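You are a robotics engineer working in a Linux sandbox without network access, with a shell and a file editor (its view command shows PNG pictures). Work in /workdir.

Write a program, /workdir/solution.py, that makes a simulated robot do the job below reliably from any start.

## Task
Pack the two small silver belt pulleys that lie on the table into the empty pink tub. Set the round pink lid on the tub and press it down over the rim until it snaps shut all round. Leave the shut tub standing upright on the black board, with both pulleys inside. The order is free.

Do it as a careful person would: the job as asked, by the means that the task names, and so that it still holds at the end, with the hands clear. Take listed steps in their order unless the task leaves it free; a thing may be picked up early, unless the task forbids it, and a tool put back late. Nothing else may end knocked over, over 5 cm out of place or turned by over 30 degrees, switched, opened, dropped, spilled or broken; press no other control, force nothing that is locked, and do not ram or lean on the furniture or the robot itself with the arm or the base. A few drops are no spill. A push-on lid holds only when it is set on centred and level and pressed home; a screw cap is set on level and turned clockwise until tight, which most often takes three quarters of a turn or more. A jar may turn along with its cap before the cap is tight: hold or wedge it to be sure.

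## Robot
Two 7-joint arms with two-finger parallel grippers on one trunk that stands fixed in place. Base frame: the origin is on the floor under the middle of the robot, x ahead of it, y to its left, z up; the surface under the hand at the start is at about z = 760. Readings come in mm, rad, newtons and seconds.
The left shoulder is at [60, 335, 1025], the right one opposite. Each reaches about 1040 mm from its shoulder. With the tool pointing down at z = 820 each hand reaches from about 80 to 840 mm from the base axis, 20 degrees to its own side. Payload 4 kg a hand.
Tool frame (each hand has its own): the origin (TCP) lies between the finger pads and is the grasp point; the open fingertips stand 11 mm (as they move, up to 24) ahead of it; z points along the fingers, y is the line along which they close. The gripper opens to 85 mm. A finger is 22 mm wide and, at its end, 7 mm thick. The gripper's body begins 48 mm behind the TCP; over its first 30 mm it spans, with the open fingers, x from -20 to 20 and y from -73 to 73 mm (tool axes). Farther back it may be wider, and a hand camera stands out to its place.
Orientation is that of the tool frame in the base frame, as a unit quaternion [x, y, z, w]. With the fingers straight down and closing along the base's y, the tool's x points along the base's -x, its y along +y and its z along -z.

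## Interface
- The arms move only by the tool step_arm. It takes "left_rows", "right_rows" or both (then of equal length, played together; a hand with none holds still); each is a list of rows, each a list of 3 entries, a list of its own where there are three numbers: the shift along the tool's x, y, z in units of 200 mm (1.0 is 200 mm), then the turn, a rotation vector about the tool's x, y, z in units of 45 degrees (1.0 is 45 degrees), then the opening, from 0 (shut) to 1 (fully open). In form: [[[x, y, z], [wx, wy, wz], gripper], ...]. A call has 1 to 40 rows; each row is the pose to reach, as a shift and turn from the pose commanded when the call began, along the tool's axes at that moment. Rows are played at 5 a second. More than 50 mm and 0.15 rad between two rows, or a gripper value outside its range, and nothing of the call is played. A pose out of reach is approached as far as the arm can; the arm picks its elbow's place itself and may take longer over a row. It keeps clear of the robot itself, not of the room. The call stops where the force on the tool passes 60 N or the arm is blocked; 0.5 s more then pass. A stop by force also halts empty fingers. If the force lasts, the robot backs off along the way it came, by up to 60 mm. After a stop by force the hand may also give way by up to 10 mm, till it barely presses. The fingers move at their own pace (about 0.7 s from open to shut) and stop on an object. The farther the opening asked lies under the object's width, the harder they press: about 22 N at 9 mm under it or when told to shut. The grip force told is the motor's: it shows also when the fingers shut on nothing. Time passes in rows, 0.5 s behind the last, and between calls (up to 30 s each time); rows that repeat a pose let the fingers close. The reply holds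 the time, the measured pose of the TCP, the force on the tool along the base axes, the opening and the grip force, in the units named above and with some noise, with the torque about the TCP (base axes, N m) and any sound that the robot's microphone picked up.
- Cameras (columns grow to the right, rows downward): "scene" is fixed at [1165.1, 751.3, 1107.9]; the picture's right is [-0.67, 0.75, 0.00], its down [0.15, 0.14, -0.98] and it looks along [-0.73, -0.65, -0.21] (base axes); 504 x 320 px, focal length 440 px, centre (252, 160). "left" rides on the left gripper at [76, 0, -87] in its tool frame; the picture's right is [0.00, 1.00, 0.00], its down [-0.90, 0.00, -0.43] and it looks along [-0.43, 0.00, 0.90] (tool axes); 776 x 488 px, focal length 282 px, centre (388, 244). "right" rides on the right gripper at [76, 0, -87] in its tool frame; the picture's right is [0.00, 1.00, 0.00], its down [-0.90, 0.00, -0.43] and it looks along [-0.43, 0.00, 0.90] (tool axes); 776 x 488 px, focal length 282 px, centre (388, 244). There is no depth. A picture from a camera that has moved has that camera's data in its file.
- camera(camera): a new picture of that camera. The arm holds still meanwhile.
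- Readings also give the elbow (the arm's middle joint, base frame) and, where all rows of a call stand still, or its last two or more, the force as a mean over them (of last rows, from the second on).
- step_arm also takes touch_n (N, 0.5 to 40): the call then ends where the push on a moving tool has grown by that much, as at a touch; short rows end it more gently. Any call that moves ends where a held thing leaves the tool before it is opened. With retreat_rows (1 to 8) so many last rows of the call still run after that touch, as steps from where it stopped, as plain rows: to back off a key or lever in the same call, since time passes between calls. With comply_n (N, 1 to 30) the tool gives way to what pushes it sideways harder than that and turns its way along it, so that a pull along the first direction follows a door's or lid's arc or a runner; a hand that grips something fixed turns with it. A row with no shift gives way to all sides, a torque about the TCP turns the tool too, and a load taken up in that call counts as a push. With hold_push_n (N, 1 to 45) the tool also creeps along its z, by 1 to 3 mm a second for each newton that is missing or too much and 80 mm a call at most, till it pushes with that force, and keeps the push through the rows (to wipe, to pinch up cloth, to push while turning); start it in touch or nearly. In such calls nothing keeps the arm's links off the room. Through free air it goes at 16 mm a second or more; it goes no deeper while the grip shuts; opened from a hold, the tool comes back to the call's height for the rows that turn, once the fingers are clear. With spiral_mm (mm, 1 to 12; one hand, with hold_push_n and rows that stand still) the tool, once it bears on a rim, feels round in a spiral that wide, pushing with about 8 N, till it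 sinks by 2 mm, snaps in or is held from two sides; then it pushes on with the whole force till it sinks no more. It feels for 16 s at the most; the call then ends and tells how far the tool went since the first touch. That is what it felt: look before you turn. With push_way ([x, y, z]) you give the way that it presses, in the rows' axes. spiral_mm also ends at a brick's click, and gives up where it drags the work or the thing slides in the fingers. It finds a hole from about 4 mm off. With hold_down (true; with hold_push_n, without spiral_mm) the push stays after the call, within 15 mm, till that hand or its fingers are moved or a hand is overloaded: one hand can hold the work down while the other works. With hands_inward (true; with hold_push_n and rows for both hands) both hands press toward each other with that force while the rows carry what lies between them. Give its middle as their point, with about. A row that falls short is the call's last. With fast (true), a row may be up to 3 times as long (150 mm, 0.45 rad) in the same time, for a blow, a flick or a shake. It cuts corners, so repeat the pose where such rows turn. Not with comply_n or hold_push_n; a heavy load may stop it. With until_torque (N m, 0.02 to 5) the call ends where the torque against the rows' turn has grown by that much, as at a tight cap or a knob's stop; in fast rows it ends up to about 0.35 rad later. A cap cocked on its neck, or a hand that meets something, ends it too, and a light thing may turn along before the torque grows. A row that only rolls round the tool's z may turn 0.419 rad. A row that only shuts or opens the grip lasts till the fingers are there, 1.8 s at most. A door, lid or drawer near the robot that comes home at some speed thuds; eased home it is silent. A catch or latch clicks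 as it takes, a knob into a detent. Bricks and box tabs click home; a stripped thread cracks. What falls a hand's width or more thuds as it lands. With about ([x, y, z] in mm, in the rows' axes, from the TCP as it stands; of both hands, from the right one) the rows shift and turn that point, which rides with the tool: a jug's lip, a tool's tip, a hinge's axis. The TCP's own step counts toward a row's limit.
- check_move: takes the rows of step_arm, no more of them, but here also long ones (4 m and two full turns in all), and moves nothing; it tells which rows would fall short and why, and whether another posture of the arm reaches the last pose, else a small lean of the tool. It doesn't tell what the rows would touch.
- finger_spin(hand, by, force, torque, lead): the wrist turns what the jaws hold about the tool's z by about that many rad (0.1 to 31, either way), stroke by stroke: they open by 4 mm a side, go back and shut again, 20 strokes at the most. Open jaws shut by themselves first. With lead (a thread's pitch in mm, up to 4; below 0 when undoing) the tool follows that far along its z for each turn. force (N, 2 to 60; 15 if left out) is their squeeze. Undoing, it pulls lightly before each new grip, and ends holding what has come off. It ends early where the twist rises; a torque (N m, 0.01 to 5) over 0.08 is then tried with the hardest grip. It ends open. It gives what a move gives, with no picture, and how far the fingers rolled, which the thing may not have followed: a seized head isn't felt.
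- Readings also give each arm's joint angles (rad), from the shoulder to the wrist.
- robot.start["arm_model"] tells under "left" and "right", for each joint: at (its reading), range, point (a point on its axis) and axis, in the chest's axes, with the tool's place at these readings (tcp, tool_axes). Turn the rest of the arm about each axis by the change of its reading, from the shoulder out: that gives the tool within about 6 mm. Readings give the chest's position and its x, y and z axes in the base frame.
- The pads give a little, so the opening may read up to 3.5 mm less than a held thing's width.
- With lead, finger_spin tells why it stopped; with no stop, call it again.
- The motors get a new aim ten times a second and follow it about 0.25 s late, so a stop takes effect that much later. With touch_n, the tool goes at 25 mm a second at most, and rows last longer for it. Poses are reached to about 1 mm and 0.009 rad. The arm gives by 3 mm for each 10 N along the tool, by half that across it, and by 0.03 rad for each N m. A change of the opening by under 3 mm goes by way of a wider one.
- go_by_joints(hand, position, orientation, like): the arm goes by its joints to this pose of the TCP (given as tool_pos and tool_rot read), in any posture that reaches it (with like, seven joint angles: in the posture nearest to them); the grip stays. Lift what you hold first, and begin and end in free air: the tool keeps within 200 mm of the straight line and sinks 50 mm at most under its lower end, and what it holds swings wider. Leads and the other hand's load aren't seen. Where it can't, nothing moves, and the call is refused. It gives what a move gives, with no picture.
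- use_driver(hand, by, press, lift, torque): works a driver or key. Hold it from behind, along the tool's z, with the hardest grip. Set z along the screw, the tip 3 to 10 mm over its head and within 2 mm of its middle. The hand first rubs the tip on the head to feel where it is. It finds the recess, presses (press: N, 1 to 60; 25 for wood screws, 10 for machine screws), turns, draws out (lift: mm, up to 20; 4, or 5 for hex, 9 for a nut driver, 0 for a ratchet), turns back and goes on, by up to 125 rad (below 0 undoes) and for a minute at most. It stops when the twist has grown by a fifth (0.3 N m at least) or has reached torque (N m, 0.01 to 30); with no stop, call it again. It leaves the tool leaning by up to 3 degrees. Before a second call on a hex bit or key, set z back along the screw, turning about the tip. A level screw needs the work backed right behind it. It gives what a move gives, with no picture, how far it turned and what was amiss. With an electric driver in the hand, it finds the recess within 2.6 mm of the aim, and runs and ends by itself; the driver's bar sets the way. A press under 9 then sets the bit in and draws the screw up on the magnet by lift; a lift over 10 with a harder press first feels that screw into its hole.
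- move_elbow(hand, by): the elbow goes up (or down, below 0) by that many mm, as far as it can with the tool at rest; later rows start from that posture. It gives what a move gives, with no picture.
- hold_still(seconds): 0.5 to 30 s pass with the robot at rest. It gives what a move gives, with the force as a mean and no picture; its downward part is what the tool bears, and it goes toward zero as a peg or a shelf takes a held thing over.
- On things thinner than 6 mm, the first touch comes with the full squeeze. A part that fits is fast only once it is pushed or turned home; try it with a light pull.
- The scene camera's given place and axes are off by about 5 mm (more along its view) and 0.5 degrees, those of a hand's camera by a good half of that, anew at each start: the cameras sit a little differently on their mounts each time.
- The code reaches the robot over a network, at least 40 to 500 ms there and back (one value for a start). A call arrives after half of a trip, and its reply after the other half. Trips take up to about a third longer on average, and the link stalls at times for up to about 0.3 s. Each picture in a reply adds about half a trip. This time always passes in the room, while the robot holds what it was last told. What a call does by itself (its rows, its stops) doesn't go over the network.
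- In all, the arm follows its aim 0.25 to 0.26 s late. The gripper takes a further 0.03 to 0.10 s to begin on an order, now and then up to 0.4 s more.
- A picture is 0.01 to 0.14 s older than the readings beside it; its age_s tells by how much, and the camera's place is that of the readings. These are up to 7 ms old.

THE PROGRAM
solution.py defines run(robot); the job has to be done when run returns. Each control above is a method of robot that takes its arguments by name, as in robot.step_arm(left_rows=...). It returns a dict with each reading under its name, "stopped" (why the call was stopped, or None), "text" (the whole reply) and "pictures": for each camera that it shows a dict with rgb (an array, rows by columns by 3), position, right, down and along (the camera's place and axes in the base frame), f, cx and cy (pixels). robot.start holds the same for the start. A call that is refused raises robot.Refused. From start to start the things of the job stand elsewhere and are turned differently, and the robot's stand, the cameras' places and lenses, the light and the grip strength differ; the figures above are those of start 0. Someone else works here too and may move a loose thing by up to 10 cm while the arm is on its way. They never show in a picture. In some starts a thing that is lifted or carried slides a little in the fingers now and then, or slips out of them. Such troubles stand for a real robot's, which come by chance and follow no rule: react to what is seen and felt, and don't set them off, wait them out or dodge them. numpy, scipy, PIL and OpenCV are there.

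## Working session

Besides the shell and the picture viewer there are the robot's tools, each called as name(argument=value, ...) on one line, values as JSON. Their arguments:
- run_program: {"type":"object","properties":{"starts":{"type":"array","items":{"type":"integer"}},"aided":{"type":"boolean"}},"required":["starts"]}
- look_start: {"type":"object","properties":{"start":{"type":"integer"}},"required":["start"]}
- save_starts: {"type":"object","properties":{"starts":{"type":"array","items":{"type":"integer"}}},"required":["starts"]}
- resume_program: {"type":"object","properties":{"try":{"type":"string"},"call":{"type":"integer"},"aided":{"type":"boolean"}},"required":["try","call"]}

Start 0 reads:
time: 0.0
left_tool_pos: [413.0, 201.6, 1137.4]
left_tool_rot: [0.0, 1.0, -0.001, 0.001]
left_force: [0.1, -0.3, 0.0]
left_torque: [0.01, 0.02, 0.0]
left_gripper_width: 85.4
left_gripper_force: 0.1
left_joint angles: [0.003, 0.169, -0.421, 1.396, 0.068, 1.59, 2.724]
left_elbow: [128.5, 336.5, 1440.5]
right_tool_pos: [423.5, -179.2, 1077.1]
right_tool_rot: [0.0, 1.0, 0.0, 0.0]
right_force: [0.1, 0.2, 0.2]
right_torque: [-0.02, 0.03, 0.02]
right_gripper_width: 85.4
right_gripper_force: 0.0
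right_joint angles: [-0.216, 0.29, -0.813, 1.513, 0.211, 1.429, 2.536]
right_elbow: [168.0, -363.6, 1430.3]
chest position: [-0.1, -0.0, 1024.8]
chest axes: [[1.0, -0.0002, 0.0], [0.0002, 1.0, 0.0], [0.0, 0.0, 1.0]]
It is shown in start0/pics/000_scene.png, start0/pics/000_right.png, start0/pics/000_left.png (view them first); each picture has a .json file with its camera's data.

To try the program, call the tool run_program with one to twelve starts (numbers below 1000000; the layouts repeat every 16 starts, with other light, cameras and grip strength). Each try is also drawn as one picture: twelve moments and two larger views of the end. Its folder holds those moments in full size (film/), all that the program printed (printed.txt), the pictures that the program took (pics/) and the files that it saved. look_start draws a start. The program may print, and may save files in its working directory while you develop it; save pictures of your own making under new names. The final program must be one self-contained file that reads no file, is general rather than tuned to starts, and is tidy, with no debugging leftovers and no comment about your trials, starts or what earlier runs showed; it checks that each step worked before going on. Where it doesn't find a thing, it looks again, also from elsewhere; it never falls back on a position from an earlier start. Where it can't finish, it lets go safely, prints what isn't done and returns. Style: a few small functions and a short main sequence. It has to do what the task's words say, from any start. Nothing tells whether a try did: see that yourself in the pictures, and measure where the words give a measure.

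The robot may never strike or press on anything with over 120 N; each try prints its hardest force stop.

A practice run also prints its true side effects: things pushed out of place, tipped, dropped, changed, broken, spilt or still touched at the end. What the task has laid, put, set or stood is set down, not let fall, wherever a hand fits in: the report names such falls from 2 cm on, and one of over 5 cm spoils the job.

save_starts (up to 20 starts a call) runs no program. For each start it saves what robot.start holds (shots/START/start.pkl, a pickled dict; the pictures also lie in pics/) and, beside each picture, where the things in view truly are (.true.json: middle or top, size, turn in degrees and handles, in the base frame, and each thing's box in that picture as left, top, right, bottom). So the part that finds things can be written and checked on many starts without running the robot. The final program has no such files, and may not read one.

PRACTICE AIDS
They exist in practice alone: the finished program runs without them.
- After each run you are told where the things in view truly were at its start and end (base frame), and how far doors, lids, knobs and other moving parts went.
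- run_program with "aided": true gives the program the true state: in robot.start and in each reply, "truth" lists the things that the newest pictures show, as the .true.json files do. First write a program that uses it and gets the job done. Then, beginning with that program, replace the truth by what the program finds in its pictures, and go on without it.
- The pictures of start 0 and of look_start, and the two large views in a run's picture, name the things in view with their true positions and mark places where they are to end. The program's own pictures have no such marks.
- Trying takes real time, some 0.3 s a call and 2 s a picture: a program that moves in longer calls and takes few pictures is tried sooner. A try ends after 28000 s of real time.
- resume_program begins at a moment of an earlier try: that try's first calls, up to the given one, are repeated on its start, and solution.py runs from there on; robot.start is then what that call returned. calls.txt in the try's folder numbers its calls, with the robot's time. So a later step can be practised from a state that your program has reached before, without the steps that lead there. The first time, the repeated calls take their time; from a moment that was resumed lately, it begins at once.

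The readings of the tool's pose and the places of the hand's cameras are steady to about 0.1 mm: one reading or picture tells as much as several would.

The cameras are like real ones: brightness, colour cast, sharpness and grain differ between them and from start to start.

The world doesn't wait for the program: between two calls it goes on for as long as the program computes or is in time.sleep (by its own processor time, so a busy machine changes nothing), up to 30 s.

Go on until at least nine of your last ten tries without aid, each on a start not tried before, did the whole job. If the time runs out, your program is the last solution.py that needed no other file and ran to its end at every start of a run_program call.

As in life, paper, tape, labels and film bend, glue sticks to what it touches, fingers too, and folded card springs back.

```bash
cd /workdir; ls -laR . | head -50; for f in start0/pics/*.json; do echo $f; cat $f; echo; done; nproc; python3 -c "import cv2, scipy, numpy; print(cv2.__version__, scipy.__version__, numpy.__version__)"
```

```text
.:
total 16
drwxr-xr-x  4 agent agent 4096 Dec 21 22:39 .
drwxr-xr-x 22 root  root  4096 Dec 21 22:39 ..
drwxr-xr-x  2 agent agent 4096 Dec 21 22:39 pics
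drwxr-xr-x  3 agent agent 4096 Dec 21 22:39 start0

./pics:
total 8
drwxr-xr-x 2 agent agent 4096 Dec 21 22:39 .
drwxr-xr-x 4 agent agent 4096 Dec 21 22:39 ..

./start0:
total 12
drwxr-xr-x 3 agent agent 4096 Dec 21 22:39 .
drwxr-xr-x 4 agent agent 4096 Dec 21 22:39 ..
drwxr-xr-x 2 agent agent 4096 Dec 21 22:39 pics

./start0/pics:
total 1160
drwxr-xr-x 2 agent agent   4096 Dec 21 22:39 .
drwxr-xr-x 3 agent agent   4096 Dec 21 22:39 ..
-rw-r--r-- 1 agent agent    195 Jan  1  1970 000_left.json
-rw-r--r-- 1 agent agent 465178 Jan  1  1970 000_left.png
-rw-r--r-- 1 agent agent    194 Jan  1  1970 000_right.json
-rw-r--r-- 1 agent agent 479953 Jan  1  1970 000_right.png
-rw-r--r-- 1 agent agent    197 Jan  1  1970 000_scene.json
-rw-r--r-- 1 agent agent 213189 Jan  1  1970 000_scene.png
start0/pics/000_left.json
{"position": [336.9, 201.3, 1223.7], "right": [0.0005, 1.0, -0.0008], "down": [0.9024, -0.0001, 0.4308], "along": [0.4308, -0.0009, -0.9024], "f": 281.8, "cx": 388.0, "cy": 244.0, "age_s": 0.032}
start0/pics/000_right.json
{"position": [346.7, -179.3, 1163.8], "right": [0.0007, 1.0, 0.0013], "down": [0.9027, -0.0012, 0.4302], "along": [0.4302, 0.0009, -0.9027], "f": 281.8, "cx": 388.0, "cy": 244.0, "age_s": 0.049}
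start0/pics/000_scene.json
{"position": [1165.1, 751.3, 1107.9], "right": [-0.6667, 0.7453, 0.0], "down": [0.1547, 0.1384, -0.9782], "along": [-0.7291, -0.6522, -0.2076], "f": 439.6, "cx": 252.0, "cy": 160.0, "age_s": 0.021}
2
4.12.0 1.16.1 2.3.5
```

View /workdir/start0/pics/000_scene.png

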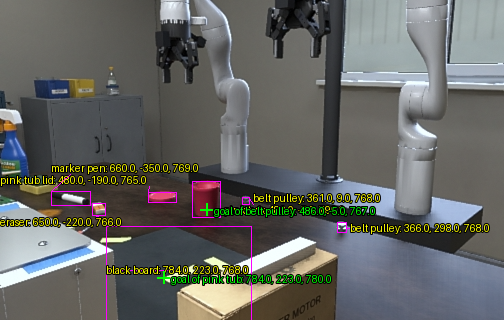

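View /workdir/start0/pics/000_right.png

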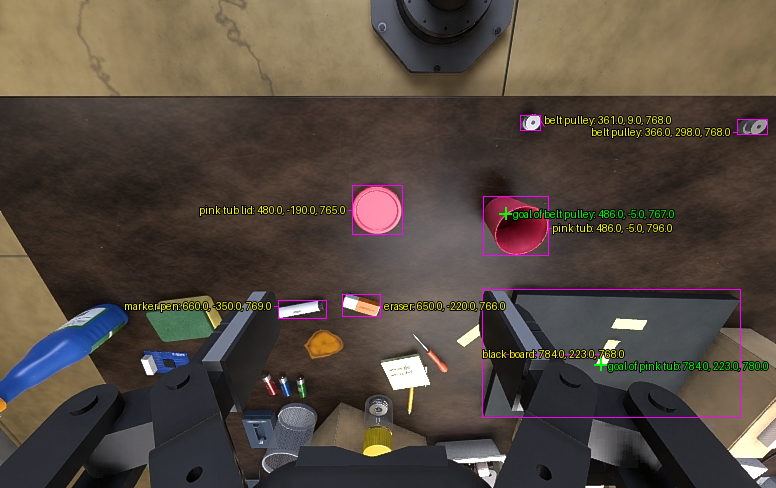

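View /workdir/start0/pics/000_left.png

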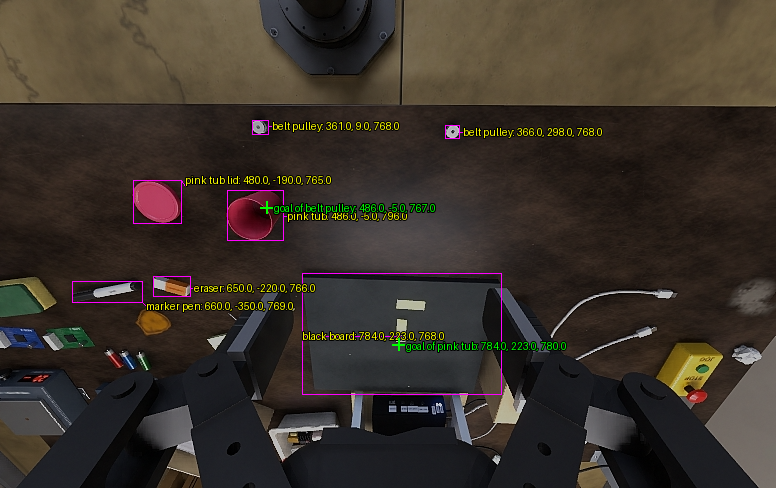

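save_starts(starts=[0,1,2,3,4,5,6,7,8,9,10,11,12,13,14,15])

```text
shots/0: start.pkl, pics/000_scene.true.json, pics/000_right.true.json, pics/000_left.true.json
shots/1: start.pkl, pics/000_scene.true.json, pics/000_right.true.json, pics/000_left.true.json
shots/2: start.pkl, pics/000_scene.true.json, pics/000_right.true.json, pics/000_left.true.json
shots/3: start.pkl, pics/000_scene.true.json, pics/000_right.true.json, pics/000_left.true.json
shots/4: start.pkl, pics/000_scene.true.json, pics/000_right.true.json, pics/000_left.true.json
shots/5: start.pkl, pics/000_scene.true.json, pics/000_right.true.json, pics/000_left.true.json
shots/6: start.pkl, pics/000_scene.true.json, pics/000_right.true.json, pics/000_left.true.json
shots/7: start.pkl, pics/000_scene.true.json, pics/000_right.true.json, pics/000_left.true.json
shots/8: start.pkl, pics/000_scene.true.json, pics/000_right.true.json, pics/000_left.true.json
shots/9: start.pkl, pics/000_scene.true.json, pics/000_right.true.json, pics/000_left.true.json
shots/10: start.pkl, pics/000_scene.true.json, pics/000_right.true.json, pics/000_left.true.json
shots/11: start.pkl, pics/000_scene.true.json, pics/000_right.true.json, pics/000_left.true.json
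shots/12: start.pkl, pics/000_scene.true.json, pics/000_right.true.json, pics/000_left.true.json
shots/13: start.pkl, pics/000_scene.true.json, pics/000_right.true.json, pics/000_left.true.json
shots/14: start.pkl, pics/000_scene.true.json, pics/000_right.true.json, pics/000_left.true.json
shots/15: start.pkl, pics/000_scene.true.json, pics/000_right.true.json, pics/000_left.true.json
```

```bash
cd /workdir; ls -R shots/0; cat shots/0/pics/000_left.true.json; echo; python3 -c "
import pickle
s=pickle.load(open('shots/0/start.pkl','rb'))
for k,v in s.items():
    if k=='pictures':
        for c,p in v.items(): print(c,{a:(b if a!='rgb' else b.shape) for a,b in p.items()})
    else: print(k,repr(v))
"
```

```text
shots/0:
pics
start.pkl

shots/0/pics:
000_left.json
000_left.png
000_left.true.json
000_right.json
000_right.png
000_right.true.json
000_scene.json
000_scene.png
000_scene.true.json
{"time_s": 0.0, "things": [{"name": "belt pulley", "centre": [361.0, 9.0, 768.0], "size": [18.0, 18.0, 16.0], "yaw": 162.0, "tilt": 0, "foot_top_z": [760.0, 776.0], "box": [252, 120, 268, 134]}, {"name": "pink tub", "centre": [486.0, -5.0, 796.0], "size": [66.0, 66.0, 72.0], "yaw": -159.0, "tilt": 0, "foot_top_z": [760.0, 832.0], "box": [227, 190, 283, 240]}, {"name": "belt pulley", "centre": [366.0, 298.0, 768.0], "size": [18.0, 18.0, 16.0], "yaw": -169.0, "tilt": 0, "foot_top_z": [760.0, 776.0], "box": [445, 125, 459, 138]}, {"name": "black board", "centre": [784.0, 223.0, 768.0], "size": [378.0, 312.0, 17.0], "yaw": -92.0, "tilt": 0, "foot_top_z": [760.0, 777.0], "box": [302, 273, 501, 394]}, {"name": "pink tub lid", "centre": [480.0, -190.0, 765.0], "size": [74.0, 74.0, 10.0], "yaw": -90.0, "tilt": 0, "foot_top_z": [760.0, 769.0], "box": [133, 180, 181, 223]}, {"name": "eraser",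 "centre": [650.0, -220.0, 766.0], "size": [62.0, 22.0, 12.0], "yaw": -110.0, "tilt": 0, "foot_top_z": [760.0, 772.0], "box": [153, 276, 190, 296]}, {"name": "marker pen", "centre": [660.0, -350.0, 769.0], "size": [135.0, 20.0, 18.0], "yaw": -78.0, "tilt": 0, "foot_top_z": [760.0, 778.0], "box": [72, 281, 142, 302]}]}
stopped None
text 'time: 0.0\nleft_tool_pos: [413.0, 201.6, 1137.4]\nleft_tool_rot: [0.0, 1.0, -0.001, 0.001]\nleft_force: [0.1, -0.3, 0.0]\nleft_torque: [0.01, 0.02, 0.0]\nleft_gripper_width: 85.4\nleft_gripper_force: 0.1\nleft_joint angles: [0.003, 0.169, -0.421, 1.396, 0.068, 1.59, 2.724]\nleft_elbow: [128.5, 336.5, 1440.5]\nright_tool_pos: [423.5, -179.2, 1077.1]\nright_tool_rot: [0.0, 1.0, 0.0, 0.0]\nright_force: [0.1, 0.2, 0.2]\nright_torque: [-0.02, 0.03, 0.02]\nright_gripper_width: 85.4\nright_gripper_force: 0.0\nright_joint angles: [-0.216, 0.29, -0.813, 1.513, 0.211, 1.429, 2.536]\nright_elbow: [168.0, -363.6, 1430.3]\nchest position: [-0.1, -0.0, 1024.8]\nchest axes: [[1.0, -0.0002, 0.0], [0.0002, 1.0, 0.0], [0.0, 0.0, 1.0]]'
time 0.0
left_tool_pos [413.0, 201.6, 1137.4]
left_tool_rot [0.0, 1.0, -0.001, 0.001]
left_force [0.1, -0.3, 0.0]
left_torque [0.01, 0.02, 0.0]
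left_gripper_width 85.4
left_gripper_force 0.1
left_joint angles [0.003, 0.169, -0.421, 1.396, 0.068, 1.59, 2.724]
left_elbow [128.5, 336.5, 1440.5]
right_tool_pos [423.5, -179.2, 1077.1]
right_tool_rot [0.0, 1.0, 0.0, 0.0]
right_force [0.1, 0.2, 0.2]
right_torque [-0.02, 0.03, 0.02]
right_gripper_width 85.4
right_gripper_force 0.0
right_joint angles [-0.216, 0.29, -0.813, 1.513, 0.211, 1.429, 2.536]
right_elbow [168.0, -363.6, 1430.3]
chest position [-0.1, -0.0, 1024.8]
chest axes [[1.0, -0.0002, 0.0], [0.0002, 1.0, 0.0], [0.0, 0.0, 1.0]]
scene {'position': array([1165.1,  751.3, 1107.9]), 'right': array([-0.6667,  0.7453,  0.    ]), 'down': array([ 0.1547,  0.1384, -0.9782]), 'along': array([-0.7291, -0.6522, -0.2076]), 'f': 439.6, 'cx': 252.0, 'cy': 160.0, 'age_s': 0.021, 'rgb': (320, 504, 3)}
right {'position': array([ 346.7, -179.3, 1163.8]), 'right': array([7.0e-04, 1.0e+00, 1.3e-03]), 'down': array([ 0.9027, -0.0012,  0.4302]), 'along': array([ 4.302e-01,  9.000e-04, -9.027e-01]), 'f': 281.8, 'cx': 388.0, 'cy': 244.0, 'age_s': 0.049, 'rgb': (488, 776, 3)}
left {'position': array([ 336.9,  201.3, 1223.7]), 'right': array([ 5.e-04,  1.e+00, -8.e-04]), 'down': array([ 9.024e-01, -1.000e-04,  4.308e-01]), 'along': array([ 4.308e-01, -9.000e-04, -9.024e-01]), 'f': 281.8, 'cx': 388.0, 'cy': 244.0, 'age_s': 0.032, 'rgb': (488, 776, 3)}
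arm_model {'left': {'at': [0.00436, 0.16912, -0.41993, 1.39591, 0.06789, 1.58947, 2.72411], 'range': [[-3.05433, 3.05433], [-2.19911, 2.19911], [-3.05433, 3.05433], [0.03491, 2.53073], [-3.05433, 3.05433], [-2.04204, 2.04204], [-3.05433, 3.05433]], 'point': [[60.0, 330.0, -128.4], [60.0, 335.4, 0.0], [95.4, 341.6, 207.4], [128.3, 335.6, 415.2], [316.2, 245.3, 419.8], [412.9, 202.2, 422.0], [413.0, 201.9, 254.5]], 'axis': [[0.0, 0.0, -1.0], [0.0043, 1.0, 0.0], [0.1682, -0.0007, 0.9857], [0.4057, 0.9114, -0.0686], [0.9139, -0.4053, 0.0202], [0.4054, 0.9141, -0.0007], [0.0011, -0.0013, -1.0]], 'slides': [False, False, False, False, False, False, False], 'tcp': [413.2, 201.7, 112.5], 'tool_axes': [[-1.0, 0.0, -0.0011], [0.0, 1.0, -0.0013], [0.0011, -0.0013, -1.0]]}, 'right': {'at': [-0.2166, 0.28903, -0.81367, 1.51372, 0.21084, 1.42908, 2.53509], 'range': [[-3.05433, 3.05433], [-2.19911, 2.19911], [-3.05433, 3.05433], [0.03491, 2.53073], [-3.05433, 3.05433], [-2.04204, 2.04204], [-3.05433, 3.05433]], 'point': [[60.0, -330.0, -128.4], [58.8, -335.3, 0.0], [116.0, -354.4, 201.7], [171.2, -362.0, 404.6], [337.4, -239.2, 376.6], [423.5, -179.3, 361.7], [423.5, -179.1, 194.2]], 'axis': [[0.0, 0.0, 1.0], [0.2148, 0.9767, 0.0], [-0.2784, 0.0612, -0.9585], [-0.5329, 0.8204, 0.2072], [-0.8137, -0.564, 0.1408], [-0.5697, 0.8219, 0.0001], [-0.0004, -0.0003, 1.0]], 'slides': [False, False, False, False, False, False, False], 'tcp': [423.5, -179.1, 52.2], 'tool_axes': [[-1.0, 0.0003, -0.0004], [0.0003, 1.0, 0.0003], [0.0004, 0.0003, -1.0]]}}
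```

```bash
cd /workdir; python3 -c "
import json,glob,pickle
for i in range(16):
    seen={}
    s=pickle.load(open(f'shots/{i}/start.pkl','rb'))
    print('---',i,s['left_tool_pos'],s['right_tool_pos'],s['chest position'] if 'chest position' in s else '')
    for c in ['left','right','scene']:
        t=json.load(open(f'shots/{i}/pics/000_{c}.true.json'))
        for o in (t if isinstance(t,list) else t['things']):
            o=dict(o); o.pop('box',None)
            k=json.dumps(o); seen.setdefault(k,[]).append(c[0])
    for k,v in sorted(seen.items()): print(k,v)
"
```

```text
--- 0 [413.0, 201.6, 1137.4] [423.5, -179.2, 1077.1] [-0.1, -0.0, 1024.8]
{"name": "belt pulley", "centre": [361.0, 9.0, 768.0], "size": [18.0, 18.0, 16.0], "yaw": 162.0, "tilt": 0, "foot_top_z": [760.0, 776.0]} ['l', 'r', 's']
{"name": "belt pulley", "centre": [366.0, 298.0, 768.0], "size": [18.0, 18.0, 16.0], "yaw": -169.0, "tilt": 0, "foot_top_z": [760.0, 776.0]} ['l', 'r', 's']
{"name": "black board", "centre": [784.0, 223.0, 768.0], "size": [378.0, 312.0, 17.0], "yaw": -92.0, "tilt": 0, "foot_top_z": [760.0, 777.0]} ['l', 'r', 's']
{"name": "eraser", "centre": [650.0, -220.0, 766.0], "size": [62.0, 22.0, 12.0], "yaw": -110.0, "tilt": 0, "foot_top_z": [760.0, 772.0]} ['l', 'r', 's']
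{"name": "marker pen", "centre": [660.0, -350.0, 769.0], "size": [135.0, 20.0, 18.0], "yaw": -78.0, "tilt": 0, "foot_top_z": [760.0, 778.0]} ['l', 'r', 's']
{"name": "pink tub lid", "centre": [480.0, -190.0, 765.0], "size": [74.0, 74.0, 10.0], "yaw": -90.0, "tilt": 0, "foot_top_z": [760.0, 769.0]} ['l', 'r', 's']
{"name": "pink tub", "centre": [486.0, -5.0, 796.0], "size": [66.0, 66.0, 72.0], "yaw": -159.0, "tilt": 0, "foot_top_z": [760.0, 832.0]} ['l', 'r', 's']
--- 1 [379.7, 259.3, 1143.1] [442.9, -123.5, 1047.6] [-0.1, -0.1, 1024.7]
{"name": "belt pulley", "centre": [513.0, 331.0, 768.0], "size": [18.0, 18.0, 16.0], "yaw": 113.0, "tilt": 0, "foot_top_z": [760.0, 776.0]} ['l', 'r', 's']
{"name": "belt pulley", "centre": [535.0, 221.0, 768.0], "size": [18.0, 18.0, 16.0], "yaw": 17.0, "tilt": 0, "foot_top_z": [760.0, 776.0]} ['l', 'r', 's']
{"name": "black board", "centre": [784.0, 173.0, 768.0], "size": [378.0, 312.0, 17.0], "yaw": -92.0, "tilt": 0, "foot_top_z": [760.0, 777.0]} ['l', 'r', 's']
{"name": "eraser", "centre": [650.0, -270.0, 766.0], "size": [62.0, 22.0, 12.0], "yaw": -110.0, "tilt": 0, "foot_top_z": [760.0, 772.0]} ['l', 'r', 's']
{"name": "pink tub lid", "centre": [480.0, -240.0, 765.0], "size": [74.0, 74.0, 10.0], "yaw": -90.0, "tilt": 0, "foot_top_z": [760.0, 769.0]} ['l', 'r', 's']
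{"name": "pink tub", "centre": [562.0, 65.0, 796.0], "size": [66.0, 66.0, 72.0], "yaw": -114.0, "tilt": 0, "foot_top_z": [760.0, 832.0]} ['l', 'r', 's']
{"name": "small screwdriver", "centre": [763.0, -144.0, 767.0], "size": [14.0, 112.0, 14.0], "yaw": -53.0, "tilt": 4, "foot_top_z": [758.0, 775.0]} ['l', 'r', 's']
{"name": "yellow sticky flag", "centre": [724.0, -68.0, 760.0], "size": [59.0, 21.0, 0.0], "yaw": 138.0, "tilt": 0, "foot_top_z": [760.0, 760.0]} ['l', 'r', 's']
--- 2 [471.7, 270.4, 1079.6] [450.8, -91.1, 1064.6] [-0.0, -0.2, 1024.8]
{"name": "belt pulley", "centre": [420.0, 357.0, 768.0], "size": [18.0, 18.0, 16.0], "yaw": 93.0, "tilt": 0, "foot_top_z": [760.0, 776.0]} ['l', 'r', 's']
{"name": "belt pulley", "centre": [547.0, -86.0, 768.0], "size": [18.0, 18.0, 16.0], "yaw": 99.0, "tilt": 0, "foot_top_z": [760.0, 776.0]} ['l', 'r', 's']
{"name": "black board", "centre": [734.0, 223.0, 768.0], "size": [378.0, 312.0, 17.0], "yaw": -92.0, "tilt": 0, "foot_top_z": [760.0, 777.0]} ['l', 'r', 's']
{"name": "cardboard box lid", "centre": [761.0, 454.0, 874.0], "handles": [[850.0, 450.0, 874.0]], "moves": "turns", "axis": [-0.05, -1.0, 0.0], "pivot": [659.0, 459.0, 874.0], "now": -0.0, "shut_open": [0.0, 150.0]} ['l', 'r', 's']
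{"name": "cardboard box", "centre": [757.0, 455.0, 816.0], "size": [71.0, 196.0, 113.0], "yaw": -93.0, "tilt": 0, "foot_top_z": [760.0, 873.0]} ['l', 'r', 's']
{"name": "driver bit", "centre": [779.0, -99.0, 763.0], "size": [7.0, 60.0, 6.0], "yaw": -88.0, "tilt": 0, "foot_top_z": [760.0, 766.0]} ['l', 'r', 's']
{"name": "eraser", "centre": [600.0, -220.0, 766.0], "size": [62.0, 22.0, 12.0], "yaw": -110.0, "tilt": 0, "foot_top_z": [760.0, 772.0]} ['l', 'r', 's']
{"name": "marker pen", "centre": [610.0, -350.0, 769.0], "size": [135.0, 20.0, 18.0], "yaw": -78.0, "tilt": 0, "foot_top_z": [760.0, 778.0]} ['l', 'r', 's']
{"name": "pink tub lid", "centre": [430.0, -190.0, 765.0], "size": [74.0, 74.0, 10.0], "yaw": -90.0, "tilt": 0, "foot_top_z": [760.0, 769.0]} ['l', 'r', 's']
{"name": "pink tub", "centre": [465.0, 23.0, 796.0], "size": [66.0, 66.0, 72.0], "yaw": 75.0, "tilt": 0, "foot_top_z": [760.0, 832.0]} ['l', 'r', 's']
{"name": "small screwdriver", "centre": [713.0, -94.0, 767.0], "size": [14.0, 112.0, 14.0], "yaw": -53.0, "tilt": 4, "foot_top_z": [758.0, 775.0]} ['l', 'r', 's']
{"name": "sticky note pad", "centre": [760.0, -139.0, 769.0], "size": [76.0, 76.0, 7.0], "yaw": -70.0, "tilt": 6, "foot_top_z": [760.0, 778.0]} ['l', 'r', 's']
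{"name": "white block", "centre": [735.0, 456.0, 883.0], "corners": [[794.0, 466.0, 883.0], [677.0, 471.0, 883.0], [676.0, 446.0, 883.0], [793.0, 442.0, 883.0]], "top_z": 891.0} ['l', 'r', 's']
{"name": "yellow sticky flag", "centre": [635.0, 248.0, 777.0], "size": [56.0, 21.0, 0.0], "yaw": 85.0, "tilt": 0, "foot_top_z": [777.0, 777.0]} ['l', 'r', 's']
{"name": "yellow sticky flag", "centre": [674.0, -18.0, 760.0], "size": [59.0, 21.0, 0.0], "yaw": 138.0, "tilt": 0, "foot_top_z": [760.0, 760.0]} ['l', 'r', 's']
{"name": "yellow sticky flag", "centre": [699.0, 231.0, 779.0], "size": [63.0, 20.0, 4.0], "yaw": 178.0, "tilt": 0, "foot_top_z": [776.0, 782.0]} ['l', 'r', 's']
--- 3 [473.5, 336.8, 1049.7] [514.4, -174.6, 1044.9] [0.1, -0.1, 1024.7]
{"name": "belt pulley", "centre": [344.0, 392.0, 768.0], "size": [18.0, 18.0, 16.0], "yaw": 101.0, "tilt": 0, "foot_top_z": [760.0, 776.0]} ['l', 'r', 's']
{"name": "belt pulley", "centre": [436.0, 309.0, 768.0], "size": [18.0, 18.0, 16.0], "yaw": -22.0, "tilt": 0, "foot_top_z": [760.0, 776.0]} ['l', 'r', 's']
{"name": "black board", "centre": [784.0, 223.0, 768.0], "size": [378.0, 312.0, 17.0], "yaw": -92.0, "tilt": 0, "foot_top_z": [760.0, 777.0]} ['l', 'r', 's']
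{"name": "cardboard box lid", "centre": [811.0, 454.0, 874.0], "handles": [[900.0, 450.0, 874.0]], "moves": "turns", "axis": [-0.05, -1.0, 0.0], "pivot": [709.0, 459.0, 874.0], "now": -0.0, "shut_open": [0.0, 150.0]} ['l', 'r', 's']
{"name": "cardboard box", "centre": [807.0, 455.0, 816.0], "size": [71.0, 196.0, 113.0], "yaw": -93.0, "tilt": 0, "foot_top_z": [760.0, 873.0]} ['l', 'r', 's']
{"name": "driver bit", "centre": [829.0, -99.0, 763.0], "size": [7.0, 60.0, 6.0], "yaw": -88.0, "tilt": 0, "foot_top_z": [760.0, 766.0]} ['l', 'r', 's']
{"name": "eraser", "centre": [650.0, -220.0, 766.0], "size": [62.0, 22.0, 12.0], "yaw": -110.0, "tilt": 0, "foot_top_z": [760.0, 772.0]} ['l', 'r', 's']
{"name": "marker pen", "centre": [660.0, -350.0, 769.0], "size": [135.0, 20.0, 18.0], "yaw": -78.0, "tilt": 0, "foot_top_z": [760.0, 778.0]} ['l', 'r', 's']
{"name": "pink tub lid", "centre": [480.0, -190.0, 765.0], "size": [74.0, 74.0, 10.0], "yaw": -90.0, "tilt": 0, "foot_top_z": [760.0, 769.0]} ['l', 'r', 's']
{"name": "pink tub", "centre": [580.0, -48.0, 796.0], "size": [66.0, 66.0, 72.0], "yaw": -103.0, "tilt": 0, "foot_top_z": [760.0, 832.0]} ['l', 'r', 's']
{"name": "small screwdriver", "centre": [763.0, -94.0, 767.0], "size": [14.0, 112.0, 14.0], "yaw": -53.0, "tilt": 4, "foot_top_z": [758.0, 775.0]} ['l', 'r', 's']
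{"name": "sticky note pad", "centre": [810.0, -140.0, 769.0], "size": [76.0, 76.0, 7.0], "yaw": -70.0, "tilt": 6, "foot_top_z": [760.0, 778.0]} ['l', 'r', 's']
{"name": "white block", "centre": [785.0, 456.0, 883.0], "corners": [[844.0, 466.0, 883.0], [727.0, 471.0, 883.0], [726.0, 446.0, 883.0], [843.0, 442.0, 883.0]], "top_z": 891.0} ['l', 'r', 's']
{"name": "yellow sticky flag", "centre": [685.0, 248.0, 777.0], "size": [56.0, 21.0, 0.0], "yaw": 85.0, "tilt": 0, "foot_top_z": [777.0, 777.0]} ['l', 'r', 's']
{"name": "yellow sticky flag", "centre": [724.0, -18.0, 760.0], "size": [59.0, 21.0, 0.0], "yaw": 138.0, "tilt": 0, "foot_top_z": [760.0, 760.0]} ['l', 'r', 's']
{"name": "yellow sticky flag", "centre": [749.0, 231.0, 779.0], "size": [63.0, 20.0, 4.0], "yaw": 178.0, "tilt": 0, "foot_top_z": [776.0, 782.0]} ['l', 'r', 's']
--- 4 [392.5, 239.3, 1124.6] [505.4, -199.3, 1044.3] [0.1, 0.1, 1024.9]
{"name": "belt pulley", "centre": [489.0, 76.0, 768.0], "size": [18.0, 18.0, 16.0], "yaw": -46.0, "tilt": 0, "foot_top_z": [760.0, 776.0]} ['l', 'r', 's']
{"name": "belt pulley", "centre": [534.0, 290.0, 768.0], "size": [18.0, 18.0, 16.0], "yaw": 175.0, "tilt": 0, "foot_top_z": [760.0, 776.0]} ['l', 'r', 's']
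{"name": "black board", "centre": [785.0, 225.0, 768.0], "size": [378.0, 312.0, 17.0], "yaw": 178.0, "tilt": 0, "foot_top_z": [760.0, 777.0]} ['l', 'r', 's']
{"name": "eraser", "centre": [700.0, -220.0, 766.0], "size": [62.0, 22.0, 12.0], "yaw": -110.0, "tilt": 0, "foot_top_z": [760.0, 772.0]} ['l', 'r', 's']
{"name": "marker pen", "centre": [710.0, -350.0, 769.0], "size": [135.0, 20.0, 18.0], "yaw": -78.0, "tilt": 0, "foot_top_z": [760.0, 778.0]} ['l', 'r', 's']
{"name": "pink tub lid", "centre": [530.0, -190.0, 765.0], "size": [74.0, 74.0, 10.0], "yaw": -90.0, "tilt": 0, "foot_top_z": [760.0, 769.0]} ['l', 'r', 's']
{"name": "pink tub", "centre": [416.0, -25.0, 796.0], "size": [66.0, 66.0, 72.0], "yaw": 104.0, "tilt": 0, "foot_top_z": [760.0, 832.0]} ['l', 'r', 's']
{"name": "small screwdriver", "centre": [813.0, -94.0, 767.0], "size": [14.0, 112.0, 14.0], "yaw": -53.0, "tilt": 4, "foot_top_z": [758.0, 775.0]} ['l', 'r', 's']
{"name": "yellow sticky flag", "centre": [774.0, -18.0, 760.0], "size": [59.0, 21.0, 0.0], "yaw": 138.0, "tilt": 0, "foot_top_z": [760.0, 760.0]} ['l', 'r', 's']
--- 5 [424.0, 178.0, 1127.1] [436.0, -146.1, 1140.7] [0.1, 0.0, 1024.9]
{"name": "belt pulley", "centre": [332.0, 196.0, 768.0], "size": [18.0, 18.0, 16.0], "yaw": -91.0, "tilt": 0, "foot_top_z": [760.0, 776.0]} ['l', 'r', 's']
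{"name": "belt pulley", "centre": [410.0, 244.0, 768.0], "size": [18.0, 18.0, 16.0], "yaw": -27.0, "tilt": 0, "foot_top_z": [760.0, 776.0]} ['l', 'r', 's']
{"name": "black board", "centre": [660.0, 217.0, 768.0], "size": [378.0, 312.0, 17.0], "yaw": 9.0, "tilt": 0, "foot_top_z": [760.0, 777.0]} ['l', 'r', 's']
{"name": "eraser", "centre": [600.0, -220.0, 766.0], "size": [62.0, 22.0, 12.0], "yaw": -110.0, "tilt": 0, "foot_top_z": [760.0, 772.0]} ['l', 'r', 's']
{"name": "pink tub lid", "centre": [430.0, -190.0, 765.0], "size": [74.0, 74.0, 10.0], "yaw": -90.0, "tilt": 0, "foot_top_z": [760.0, 769.0]} ['l', 'r', 's']
{"name": "pink tub", "centre": [486.0, -103.0, 796.0], "size": [66.0, 66.0, 72.0], "yaw": -3.0, "tilt": 0, "foot_top_z": [760.0, 832.0]} ['l', 'r', 's']
{"name": "yellow sticky flag", "centre": [655.0, 115.0, 777.0], "size": [56.0, 21.0, 0.0], "yaw": -174.0, "tilt": 0, "foot_top_z": [777.0, 777.0]} ['l', 'r', 's']
{"name": "yellow sticky flag", "centre": [661.0, 181.0, 779.0], "size": [63.0, 20.0, 4.0], "yaw": -81.0, "tilt": 0, "foot_top_z": [776.0, 782.0]} ['l', 'r', 's']
--- 6 [422.4, 182.2, 1116.3] [441.4, -128.9, 1111.7] [-0.1, 0.2, 1024.7]
{"name": "belt pulley", "centre": [379.0, -120.0, 768.0], "size": [18.0, 18.0, 16.0], "yaw": 115.0, "tilt": 0, "foot_top_z": [760.0, 776.0]} ['l', 'r', 's']
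{"name": "belt pulley", "centre": [546.0, 117.0, 768.0], "size": [18.0, 18.0, 16.0], "yaw": -112.0, "tilt": 0, "foot_top_z": [760.0, 776.0]} ['l', 'r', 's']
{"name": "black board", "centre": [784.0, 223.0, 768.0], "size": [378.0, 312.0, 17.0], "yaw": -92.0, "tilt": 0, "foot_top_z": [760.0, 777.0]} ['l', 'r', 's']
{"name": "eraser", "centre": [650.0, -220.0, 766.0], "size": [62.0, 22.0, 12.0], "yaw": -110.0, "tilt": 0, "foot_top_z": [760.0, 772.0]} ['l', 'r', 's']
{"name": "pink tub lid", "centre": [480.0, -190.0, 765.0], "size": [74.0, 74.0, 10.0], "yaw": -90.0, "tilt": 0, "foot_top_z": [760.0, 769.0]} ['l', 'r', 's']
{"name": "pink tub", "centre": [467.0, 55.0, 796.0], "size": [66.0, 66.0, 72.0], "yaw": 101.0, "tilt": 0, "foot_top_z": [760.0, 832.0]} ['l', 'r', 's']
{"name": "yellow sticky flag", "centre": [685.0, 248.0, 777.0], "size": [56.0, 21.0, 0.0], "yaw": 85.0, "tilt": 0, "foot_top_z": [777.0, 777.0]} ['l', 'r', 's']
--- 7 [396.6, 232.6, 1144.7] [501.7, -209.1, 1055.8] [-0.0, -0.1, 1024.8]
{"name": "belt pulley", "centre": [447.0, 297.0, 768.0], "size": [18.0, 18.0, 16.0], "yaw": -61.0, "tilt": 0, "foot_top_z": [760.0, 776.0]} ['l', 'r', 's']
{"name": "belt pulley", "centre": [601.0, 36.0, 768.0], "size": [18.0, 18.0, 16.0], "yaw": -129.0, "tilt": 0, "foot_top_z": [760.0, 776.0]} ['l', 'r', 's']
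{"name": "black board", "centre": [834.0, 223.0, 768.0], "size": [378.0, 312.0, 17.0], "yaw": -92.0, "tilt": 0, "foot_top_z": [760.0, 777.0]} ['l', 'r', 's']
{"name": "eraser", "centre": [700.0, -220.0, 766.0], "size": [62.0, 22.0, 12.0], "yaw": -110.0, "tilt": 0, "foot_top_z": [760.0, 772.0]} ['l', 'r', 's']
{"name": "marker pen", "centre": [710.0, -350.0, 769.0], "size": [135.0, 20.0, 18.0], "yaw": -78.0, "tilt": 0, "foot_top_z": [760.0, 778.0]} ['l', 'r', 's']
{"name": "pink tub lid", "centre": [530.0, -190.0, 765.0], "size": [74.0, 74.0, 10.0], "yaw": -90.0, "tilt": 0, "foot_top_z": [760.0, 769.0]} ['l', 'r', 's']
{"name": "pink tub", "centre": [591.0, -31.0, 796.0], "size": [66.0, 66.0, 72.0], "yaw": 75.0, "tilt": 0, "foot_top_z": [760.0, 832.0]} ['l', 'r', 's']
{"name": "yellow sticky flag", "centre": [774.0, -18.0, 760.0], "size": [59.0, 21.0, 0.0], "yaw": 138.0, "tilt": 0, "foot_top_z": [760.0, 760.0]} ['l', 'r', 's']
--- 8 [482.1, 400.8, 1104.3] [375.0, -30.2, 1059.9] [0.0, -0.0, 1024.8]
{"name": "belt pulley", "centre": [434.0, 186.0, 768.0], "size": [18.0, 18.0, 16.0], "yaw": 148.0, "tilt": 0, "foot_top_z": [760.0, 776.0]} ['l', 'r', 's']
{"name": "belt pulley", "centre": [578.0, 305.0, 768.0], "size": [18.0, 18.0, 16.0], "yaw": 151.0, "tilt": 0, "foot_top_z": [760.0, 776.0]} ['l', 'r', 's']
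{"name": "black board", "centre": [834.0, 273.0, 768.0], "size": [378.0, 312.0, 17.0], "yaw": -92.0, "tilt": 0, "foot_top_z": [760.0, 777.0]} ['l', 'r', 's']
{"name": "pink tub lid", "centre": [530.0, -140.0, 765.0], "size": [74.0, 74.0, 10.0], "yaw": -90.0, "tilt": 0, "foot_top_z": [760.0, 769.0]} ['l', 'r', 's']
{"name": "pink tub", "centre": [590.0, 142.0, 796.0], "size": [66.0, 66.0, 72.0], "yaw": 134.0, "tilt": 0, "foot_top_z": [760.0, 832.0]} ['l', 'r', 's']
{"name": "white block", "centre": [835.0, 506.0, 883.0], "corners": [[894.0, 516.0, 883.0], [777.0, 521.0, 883.0], [776.0, 496.0, 883.0], [893.0, 492.0, 883.0]], "top_z": 891.0} ['l', 'r', 's']
{"name": "yellow sticky flag", "centre": [735.0, 298.0, 777.0], "size": [56.0, 21.0, 0.0], "yaw": 85.0, "tilt": 0, "foot_top_z": [777.0, 777.0]} ['l', 'r', 's']
--- 9 [403.0, 221.6, 1097.3] [441.3, -128.5, 1069.1] [-0.1, 0.1, 1025.0]
{"name": "belt pulley", "centre": [620.0, 66.0, 768.0], "size": [18.0, 18.0, 16.0], "yaw": 146.0, "tilt": 0, "foot_top_z": [760.0, 776.0]} ['l', 'r', 's']
{"name": "belt pulley", "centre": [620.0, 7.0, 768.0], "size": [18.0, 18.0, 16.0], "yaw": 124.0, "tilt": 0, "foot_top_z": [760.0, 776.0]} ['l', 'r', 's']
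{"name": "black board", "centre": [834.0, 224.0, 768.0], "size": [378.0, 312.0, 17.0], "yaw": -92.0, "tilt": 0, "foot_top_z": [760.0, 777.0]} ['l', 'r', 's']
{"name": "eraser", "centre": [700.0, -220.0, 766.0], "size": [62.0, 22.0, 12.0], "yaw": -110.0, "tilt": 0, "foot_top_z": [760.0, 772.0]} ['l', 'r', 's']
{"name": "pink tub lid", "centre": [530.0, -190.0, 765.0], "size": [74.0, 74.0, 10.0], "yaw": -90.0, "tilt": 0, "foot_top_z": [760.0, 769.0]} ['l', 'r', 's']
{"name": "pink tub", "centre": [467.0, 50.0, 796.0], "size": [66.0, 66.0, 72.0], "yaw": -175.0, "tilt": 0, "foot_top_z": [760.0, 832.0]} ['l', 'r', 's']
--- 10 [404.9, 217.4, 1147.3] [360.4, -107.6, 1141.9] [-0.1, -0.0, 1024.8]
{"name": "belt pulley", "centre": [364.0, 218.0, 768.0], "size": [18.0, 18.0, 16.0], "yaw": 59.0, "tilt": 0, "foot_top_z": [760.0, 776.0]} ['l', 'r', 's']
{"name": "belt pulley", "centre": [552.0, -4.0, 768.0], "size": [18.0, 18.0, 16.0], "yaw": 174.0, "tilt": 0, "foot_top_z": [760.0, 776.0]} ['l', 'r', 's']
{"name": "black board", "centre": [734.0, 273.0, 768.0], "size": [378.0, 312.0, 17.0], "yaw": -92.0, "tilt": 0, "foot_top_z": [760.0, 777.0]} ['l', 'r', 's']
{"name": "pink tub lid", "centre": [430.0, -140.0, 765.0], "size": [74.0, 74.0, 10.0], "yaw": -90.0, "tilt": 0, "foot_top_z": [760.0, 769.0]} ['l', 'r', 's']
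{"name": "pink tub", "centre": [368.0, 44.0, 796.0], "size": [66.0, 66.0, 72.0], "yaw": 73.0, "tilt": 0, "foot_top_z": [760.0, 832.0]} ['l', 'r', 's']
{"name": "yellow sticky flag", "centre": [635.0, 298.0, 777.0], "size": [56.0, 21.0, 0.0], "yaw": 85.0, "tilt": 0, "foot_top_z": [777.0, 777.0]} ['l', 'r', 's']
--- 11 [368.0, 78.5, 1132.8] [438.3, -321.3, 1099.0] [0.1, 0.0, 1024.8]
{"name": "belt pulley", "centre": [421.0, 167.0, 768.0], "size": [18.0, 18.0, 16.0], "yaw": -39.0, "tilt": 0, "foot_top_z": [760.0, 776.0]} ['l', 'r', 's']
{"name": "belt pulley", "centre": [463.0, 281.0, 768.0], "size": [18.0, 18.0, 16.0], "yaw": 0.0, "tilt": 0, "foot_top_z": [760.0, 776.0]} ['l', 'r', 's']
{"name": "black board", "centre": [776.0, 156.0, 768.0], "size": [378.0, 312.0, 17.0], "yaw": -91.0, "tilt": 0, "foot_top_z": [760.0, 777.0]} ['l', 'r', 's']
{"name": "eraser", "centre": [700.0, -270.0, 766.0], "size": [62.0, 22.0, 12.0], "yaw": -110.0, "tilt": 0, "foot_top_z": [760.0, 772.0]} ['l', 'r', 's']
{"name": "marker pen", "centre": [710.0, -400.0, 769.0], "size": [135.0, 20.0, 18.0], "yaw": -78.0, "tilt": 0, "foot_top_z": [760.0, 778.0]} ['l', 'r', 's']
{"name": "pink tub lid", "centre": [530.0, -240.0, 765.0], "size": [74.0, 74.0, 10.0], "yaw": -90.0, "tilt": 0, "foot_top_z": [760.0, 769.0]} ['l', 'r', 's']
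{"name": "pink tub", "centre": [616.0, -319.0, 796.0], "size": [66.0, 66.0, 72.0], "yaw": -179.0, "tilt": 0, "foot_top_z": [760.0, 832.0]} ['l', 'r', 's']
--- 12 [447.0, 107.3, 1044.2] [416.2, -195.5, 1148.7] [-0.0, 0.1, 1024.8]
{"name": "belt pulley", "centre": [494.0, 206.0, 768.0], "size": [18.0, 18.0, 16.0], "yaw": -68.0, "tilt": 0, "foot_top_z": [760.0, 776.0]} ['l', 'r', 's']
{"name": "belt pulley", "centre": [640.0, -84.0, 768.0], "size": [18.0, 18.0, 16.0], "yaw": -136.0, "tilt": 0, "foot_top_z": [760.0, 776.0]} ['l', 'r', 's']
{"name": "black board", "centre": [834.0, 223.0, 768.0], "size": [378.0, 312.0, 17.0], "yaw": -92.0, "tilt": 0, "foot_top_z": [760.0, 777.0]} ['l', 'r', 's']
{"name": "pink tub lid", "centre": [530.0, -190.0, 765.0], "size": [74.0, 74.0, 10.0], "yaw": -90.0, "tilt": 0, "foot_top_z": [760.0, 769.0]} ['l', 'r', 's']
{"name": "pink tub", "centre": [618.0, -206.0, 796.0], "size": [66.0, 66.0, 72.0], "yaw": -178.0, "tilt": 0, "foot_top_z": [760.0, 832.0]} ['l', 'r', 's']
{"name": "yellow sticky flag", "centre": [735.0, 248.0, 777.0], "size": [56.0, 21.0, 0.0], "yaw": 85.0, "tilt": 0, "foot_top_z": [777.0, 777.0]} ['l', 'r', 's']
--- 13 [500.1, 378.3, 1088.0] [374.4, -37.2, 1083.1] [0.1, 0.0, 1024.7]
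{"name": "belt pulley", "centre": [336.0, 314.0, 768.0], "size": [18.0, 18.0, 16.0], "yaw": -34.0, "tilt": 0, "foot_top_z": [760.0, 776.0]} ['l', 'r', 's']
{"name": "belt pulley", "centre": [380.0, 76.0, 768.0], "size": [18.0, 18.0, 16.0], "yaw": 39.0, "tilt": 0, "foot_top_z": [760.0, 776.0]} ['l', 'r', 's']
{"name": "black board", "centre": [734.0, 273.0, 768.0], "size": [378.0, 312.0, 17.0], "yaw": -92.0, "tilt": 0, "foot_top_z": [760.0, 777.0]} ['l', 'r', 's']
{"name": "cardboard box lid", "centre": [761.0, 504.0, 874.0], "handles": [[851.0, 500.0, 874.0]], "moves": "turns", "axis": [-0.05, -1.0, 0.0], "pivot": [659.0, 509.0, 874.0], "now": -0.0, "shut_open": [0.0, 150.0]} ['l', 'r', 's']
{"name": "cardboard box", "centre": [757.0, 505.0, 816.0], "size": [71.0, 196.0, 113.0], "yaw": -93.0, "tilt": 0, "foot_top_z": [760.0, 873.0]} ['l', 'r', 's']
{"name": "eraser", "centre": [600.0, -170.0, 766.0], "size": [62.0, 22.0, 12.0], "yaw": -110.0, "tilt": 0, "foot_top_z": [760.0, 772.0]} ['l', 'r', 's']
{"name": "pink tub lid", "centre": [430.0, -140.0, 765.0], "size": [74.0, 74.0, 10.0], "yaw": -90.0, "tilt": 0, "foot_top_z": [760.0, 769.0]} ['l', 'r', 's']
{"name": "pink tub", "centre": [458.0, 174.0, 796.0], "size": [66.0, 66.0, 72.0], "yaw": 178.0, "tilt": 0, "foot_top_z": [760.0, 832.0]} ['l', 'r', 's']
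{"name": "white block", "centre": [735.0, 506.0, 883.0], "corners": [[794.0, 516.0, 883.0], [677.0, 521.0, 883.0], [676.0, 496.0, 883.0], [793.0, 492.0, 883.0]], "top_z": 891.0} ['l', 'r', 's']
{"name": "yellow sticky flag", "centre": [635.0, 298.0, 777.0], "size": [56.0, 21.0, 0.0], "yaw": 85.0, "tilt": 0, "foot_top_z": [777.0, 777.0]} ['l', 'r', 's']
{"name": "yellow sticky flag", "centre": [674.0, 32.0, 760.0], "size": [59.0, 21.0, 0.0], "yaw": 138.0, "tilt": 0, "foot_top_z": [760.0, 760.0]} ['l', 'r', 's']
{"name": "yellow sticky flag", "centre": [699.0, 281.0, 779.0], "size": [63.0, 20.0, 4.0], "yaw": 178.0, "tilt": 0, "foot_top_z": [776.0, 782.0]} ['l', 'r', 's']
--- 14 [422.2, 182.3, 1133.9] [423.8, -178.8, 1121.2] [0.1, 0.0, 1024.8]
{"name": "belt pulley", "centre": [457.0, 431.0, 768.0], "size": [18.0, 18.0, 16.0], "yaw": -158.0, "tilt": 0, "foot_top_z": [760.0, 776.0]} ['l', 'r', 's']
{"name": "belt pulley", "centre": [603.0, -28.0, 768.0], "size": [18.0, 18.0, 16.0], "yaw": 43.0, "tilt": 0, "foot_top_z": [760.0, 776.0]} ['l', 'r', 's']
{"name": "black board", "centre": [834.0, 223.0, 768.0], "size": [378.0, 312.0, 17.0], "yaw": -92.0, "tilt": 0, "foot_top_z": [760.0, 777.0]} ['l', 'r', 's']
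{"name": "pink tub lid", "centre": [530.0, -190.0, 765.0], "size": [74.0, 74.0, 10.0], "yaw": -90.0, "tilt": 0, "foot_top_z": [760.0, 769.0]} ['l', 'r', 's']
{"name": "pink tub", "centre": [460.0, -45.0, 796.0], "size": [66.0, 66.0, 72.0], "yaw": -57.0, "tilt": 0, "foot_top_z": [760.0, 832.0]} ['l', 'r', 's']
--- 15 [413.4, 201.1, 1109.9] [439.0, -137.0, 1095.3] [0.1, 0.0, 1024.9]
{"name": "belt pulley", "centre": [428.0, 229.0, 768.0], "size": [18.0, 18.0, 16.0], "yaw": 170.0, "tilt": 0, "foot_top_z": [760.0, 776.0]} ['l', 'r', 's']
{"name": "belt pulley", "centre": [505.0, -95.0, 768.0], "size": [18.0, 18.0, 16.0], "yaw": 73.0, "tilt": 0, "foot_top_z": [760.0, 776.0]} ['l', 'r', 's']
{"name": "black board", "centre": [784.0, 173.0, 768.0], "size": [378.0, 312.0, 17.0], "yaw": -92.0, "tilt": 0, "foot_top_z": [760.0, 777.0]} ['l', 'r', 's']
{"name": "eraser", "centre": [650.0, -270.0, 766.0], "size": [62.0, 22.0, 12.0], "yaw": -110.0, "tilt": 0, "foot_top_z": [760.0, 772.0]} ['l', 'r', 's']
{"name": "pink tub lid", "centre": [480.0, -240.0, 765.0], "size": [74.0, 74.0, 10.0], "yaw": -90.0, "tilt": 0, "foot_top_z": [760.0, 769.0]} ['l', 'r', 's']
{"name": "pink tub", "centre": [557.0, 4.0, 796.0], "size": [66.0, 66.0, 72.0], "yaw": -75.0, "tilt": 0, "foot_top_z": [760.0, 832.0]} ['l', 'r', 's']
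{"name": "yellow sticky flag", "centre": [685.0, 198.0, 777.0], "size": [56.0, 21.0, 0.0], "yaw": 85.0, "tilt": 0, "foot_top_z": [777.0, 777.0]} ['l', 'r', 's']
{"name": "yellow sticky flag", "centre": [724.0, -68.0, 760.0], "size": [59.0, 21.0, 0.0], "yaw": 138.0, "tilt": 0, "foot_top_z": [760.0, 760.0]} ['l', 'r', 's']
```

```bash
cd /workdir; mkdir -p dev; cat > dev/mont.py <<'E'
import sys,cv2,numpy as np
def mont(files,cols,out,scale=1.0,labels=None):
    ims=[cv2.imread(f) if isinstance(f,str) else f for f in files]
    h=max(i.shape[0] for i in ims); w=max(i.shape[1] for i in ims)
    rows=(len(ims)+cols-1)//cols
    M=np.zeros((rows*h,cols*w,3),np.uint8)
    for k,i in enumerate(ims):
        i=i.copy()
        lab=labels[k] if labels else (files[k][-28:] if isinstance(files[k],str) else str(k))
        cv2.putText(i,lab,(3,14),0,0.45,(0,255,255),1)
        M[k//cols*h:k//cols*h+i.shape[0],k%cols*w:k%cols*w+i.shape[1]]=i
    if scale!=1: M=cv2.resize(M,None,fx=scale,fy=scale,interpolation=cv2.INTER_AREA if scale<1 else cv2.INTER_CUBIC)
    cv2.imwrite(out,M)
if __name__=='__main__':
    mont(sys.argv[4:],int(sys.argv[2]),sys.argv[1],float(sys.argv[3]))
E
python3 dev/mont.py dev/m1.png 2 1 shots/{0,1,2}/pics/000_{left,right}.png
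python3 dev/mont.py dev/m2.png 2 1 shots/{3,4,5}/pics/000_{left,right}.png
python3 dev/mont.py dev/m3.png 3 1 shots/{0,1,2,3,4,5,6,7,8,9,10,11}/pics/000_scene.png
```

```text
(no output)
```

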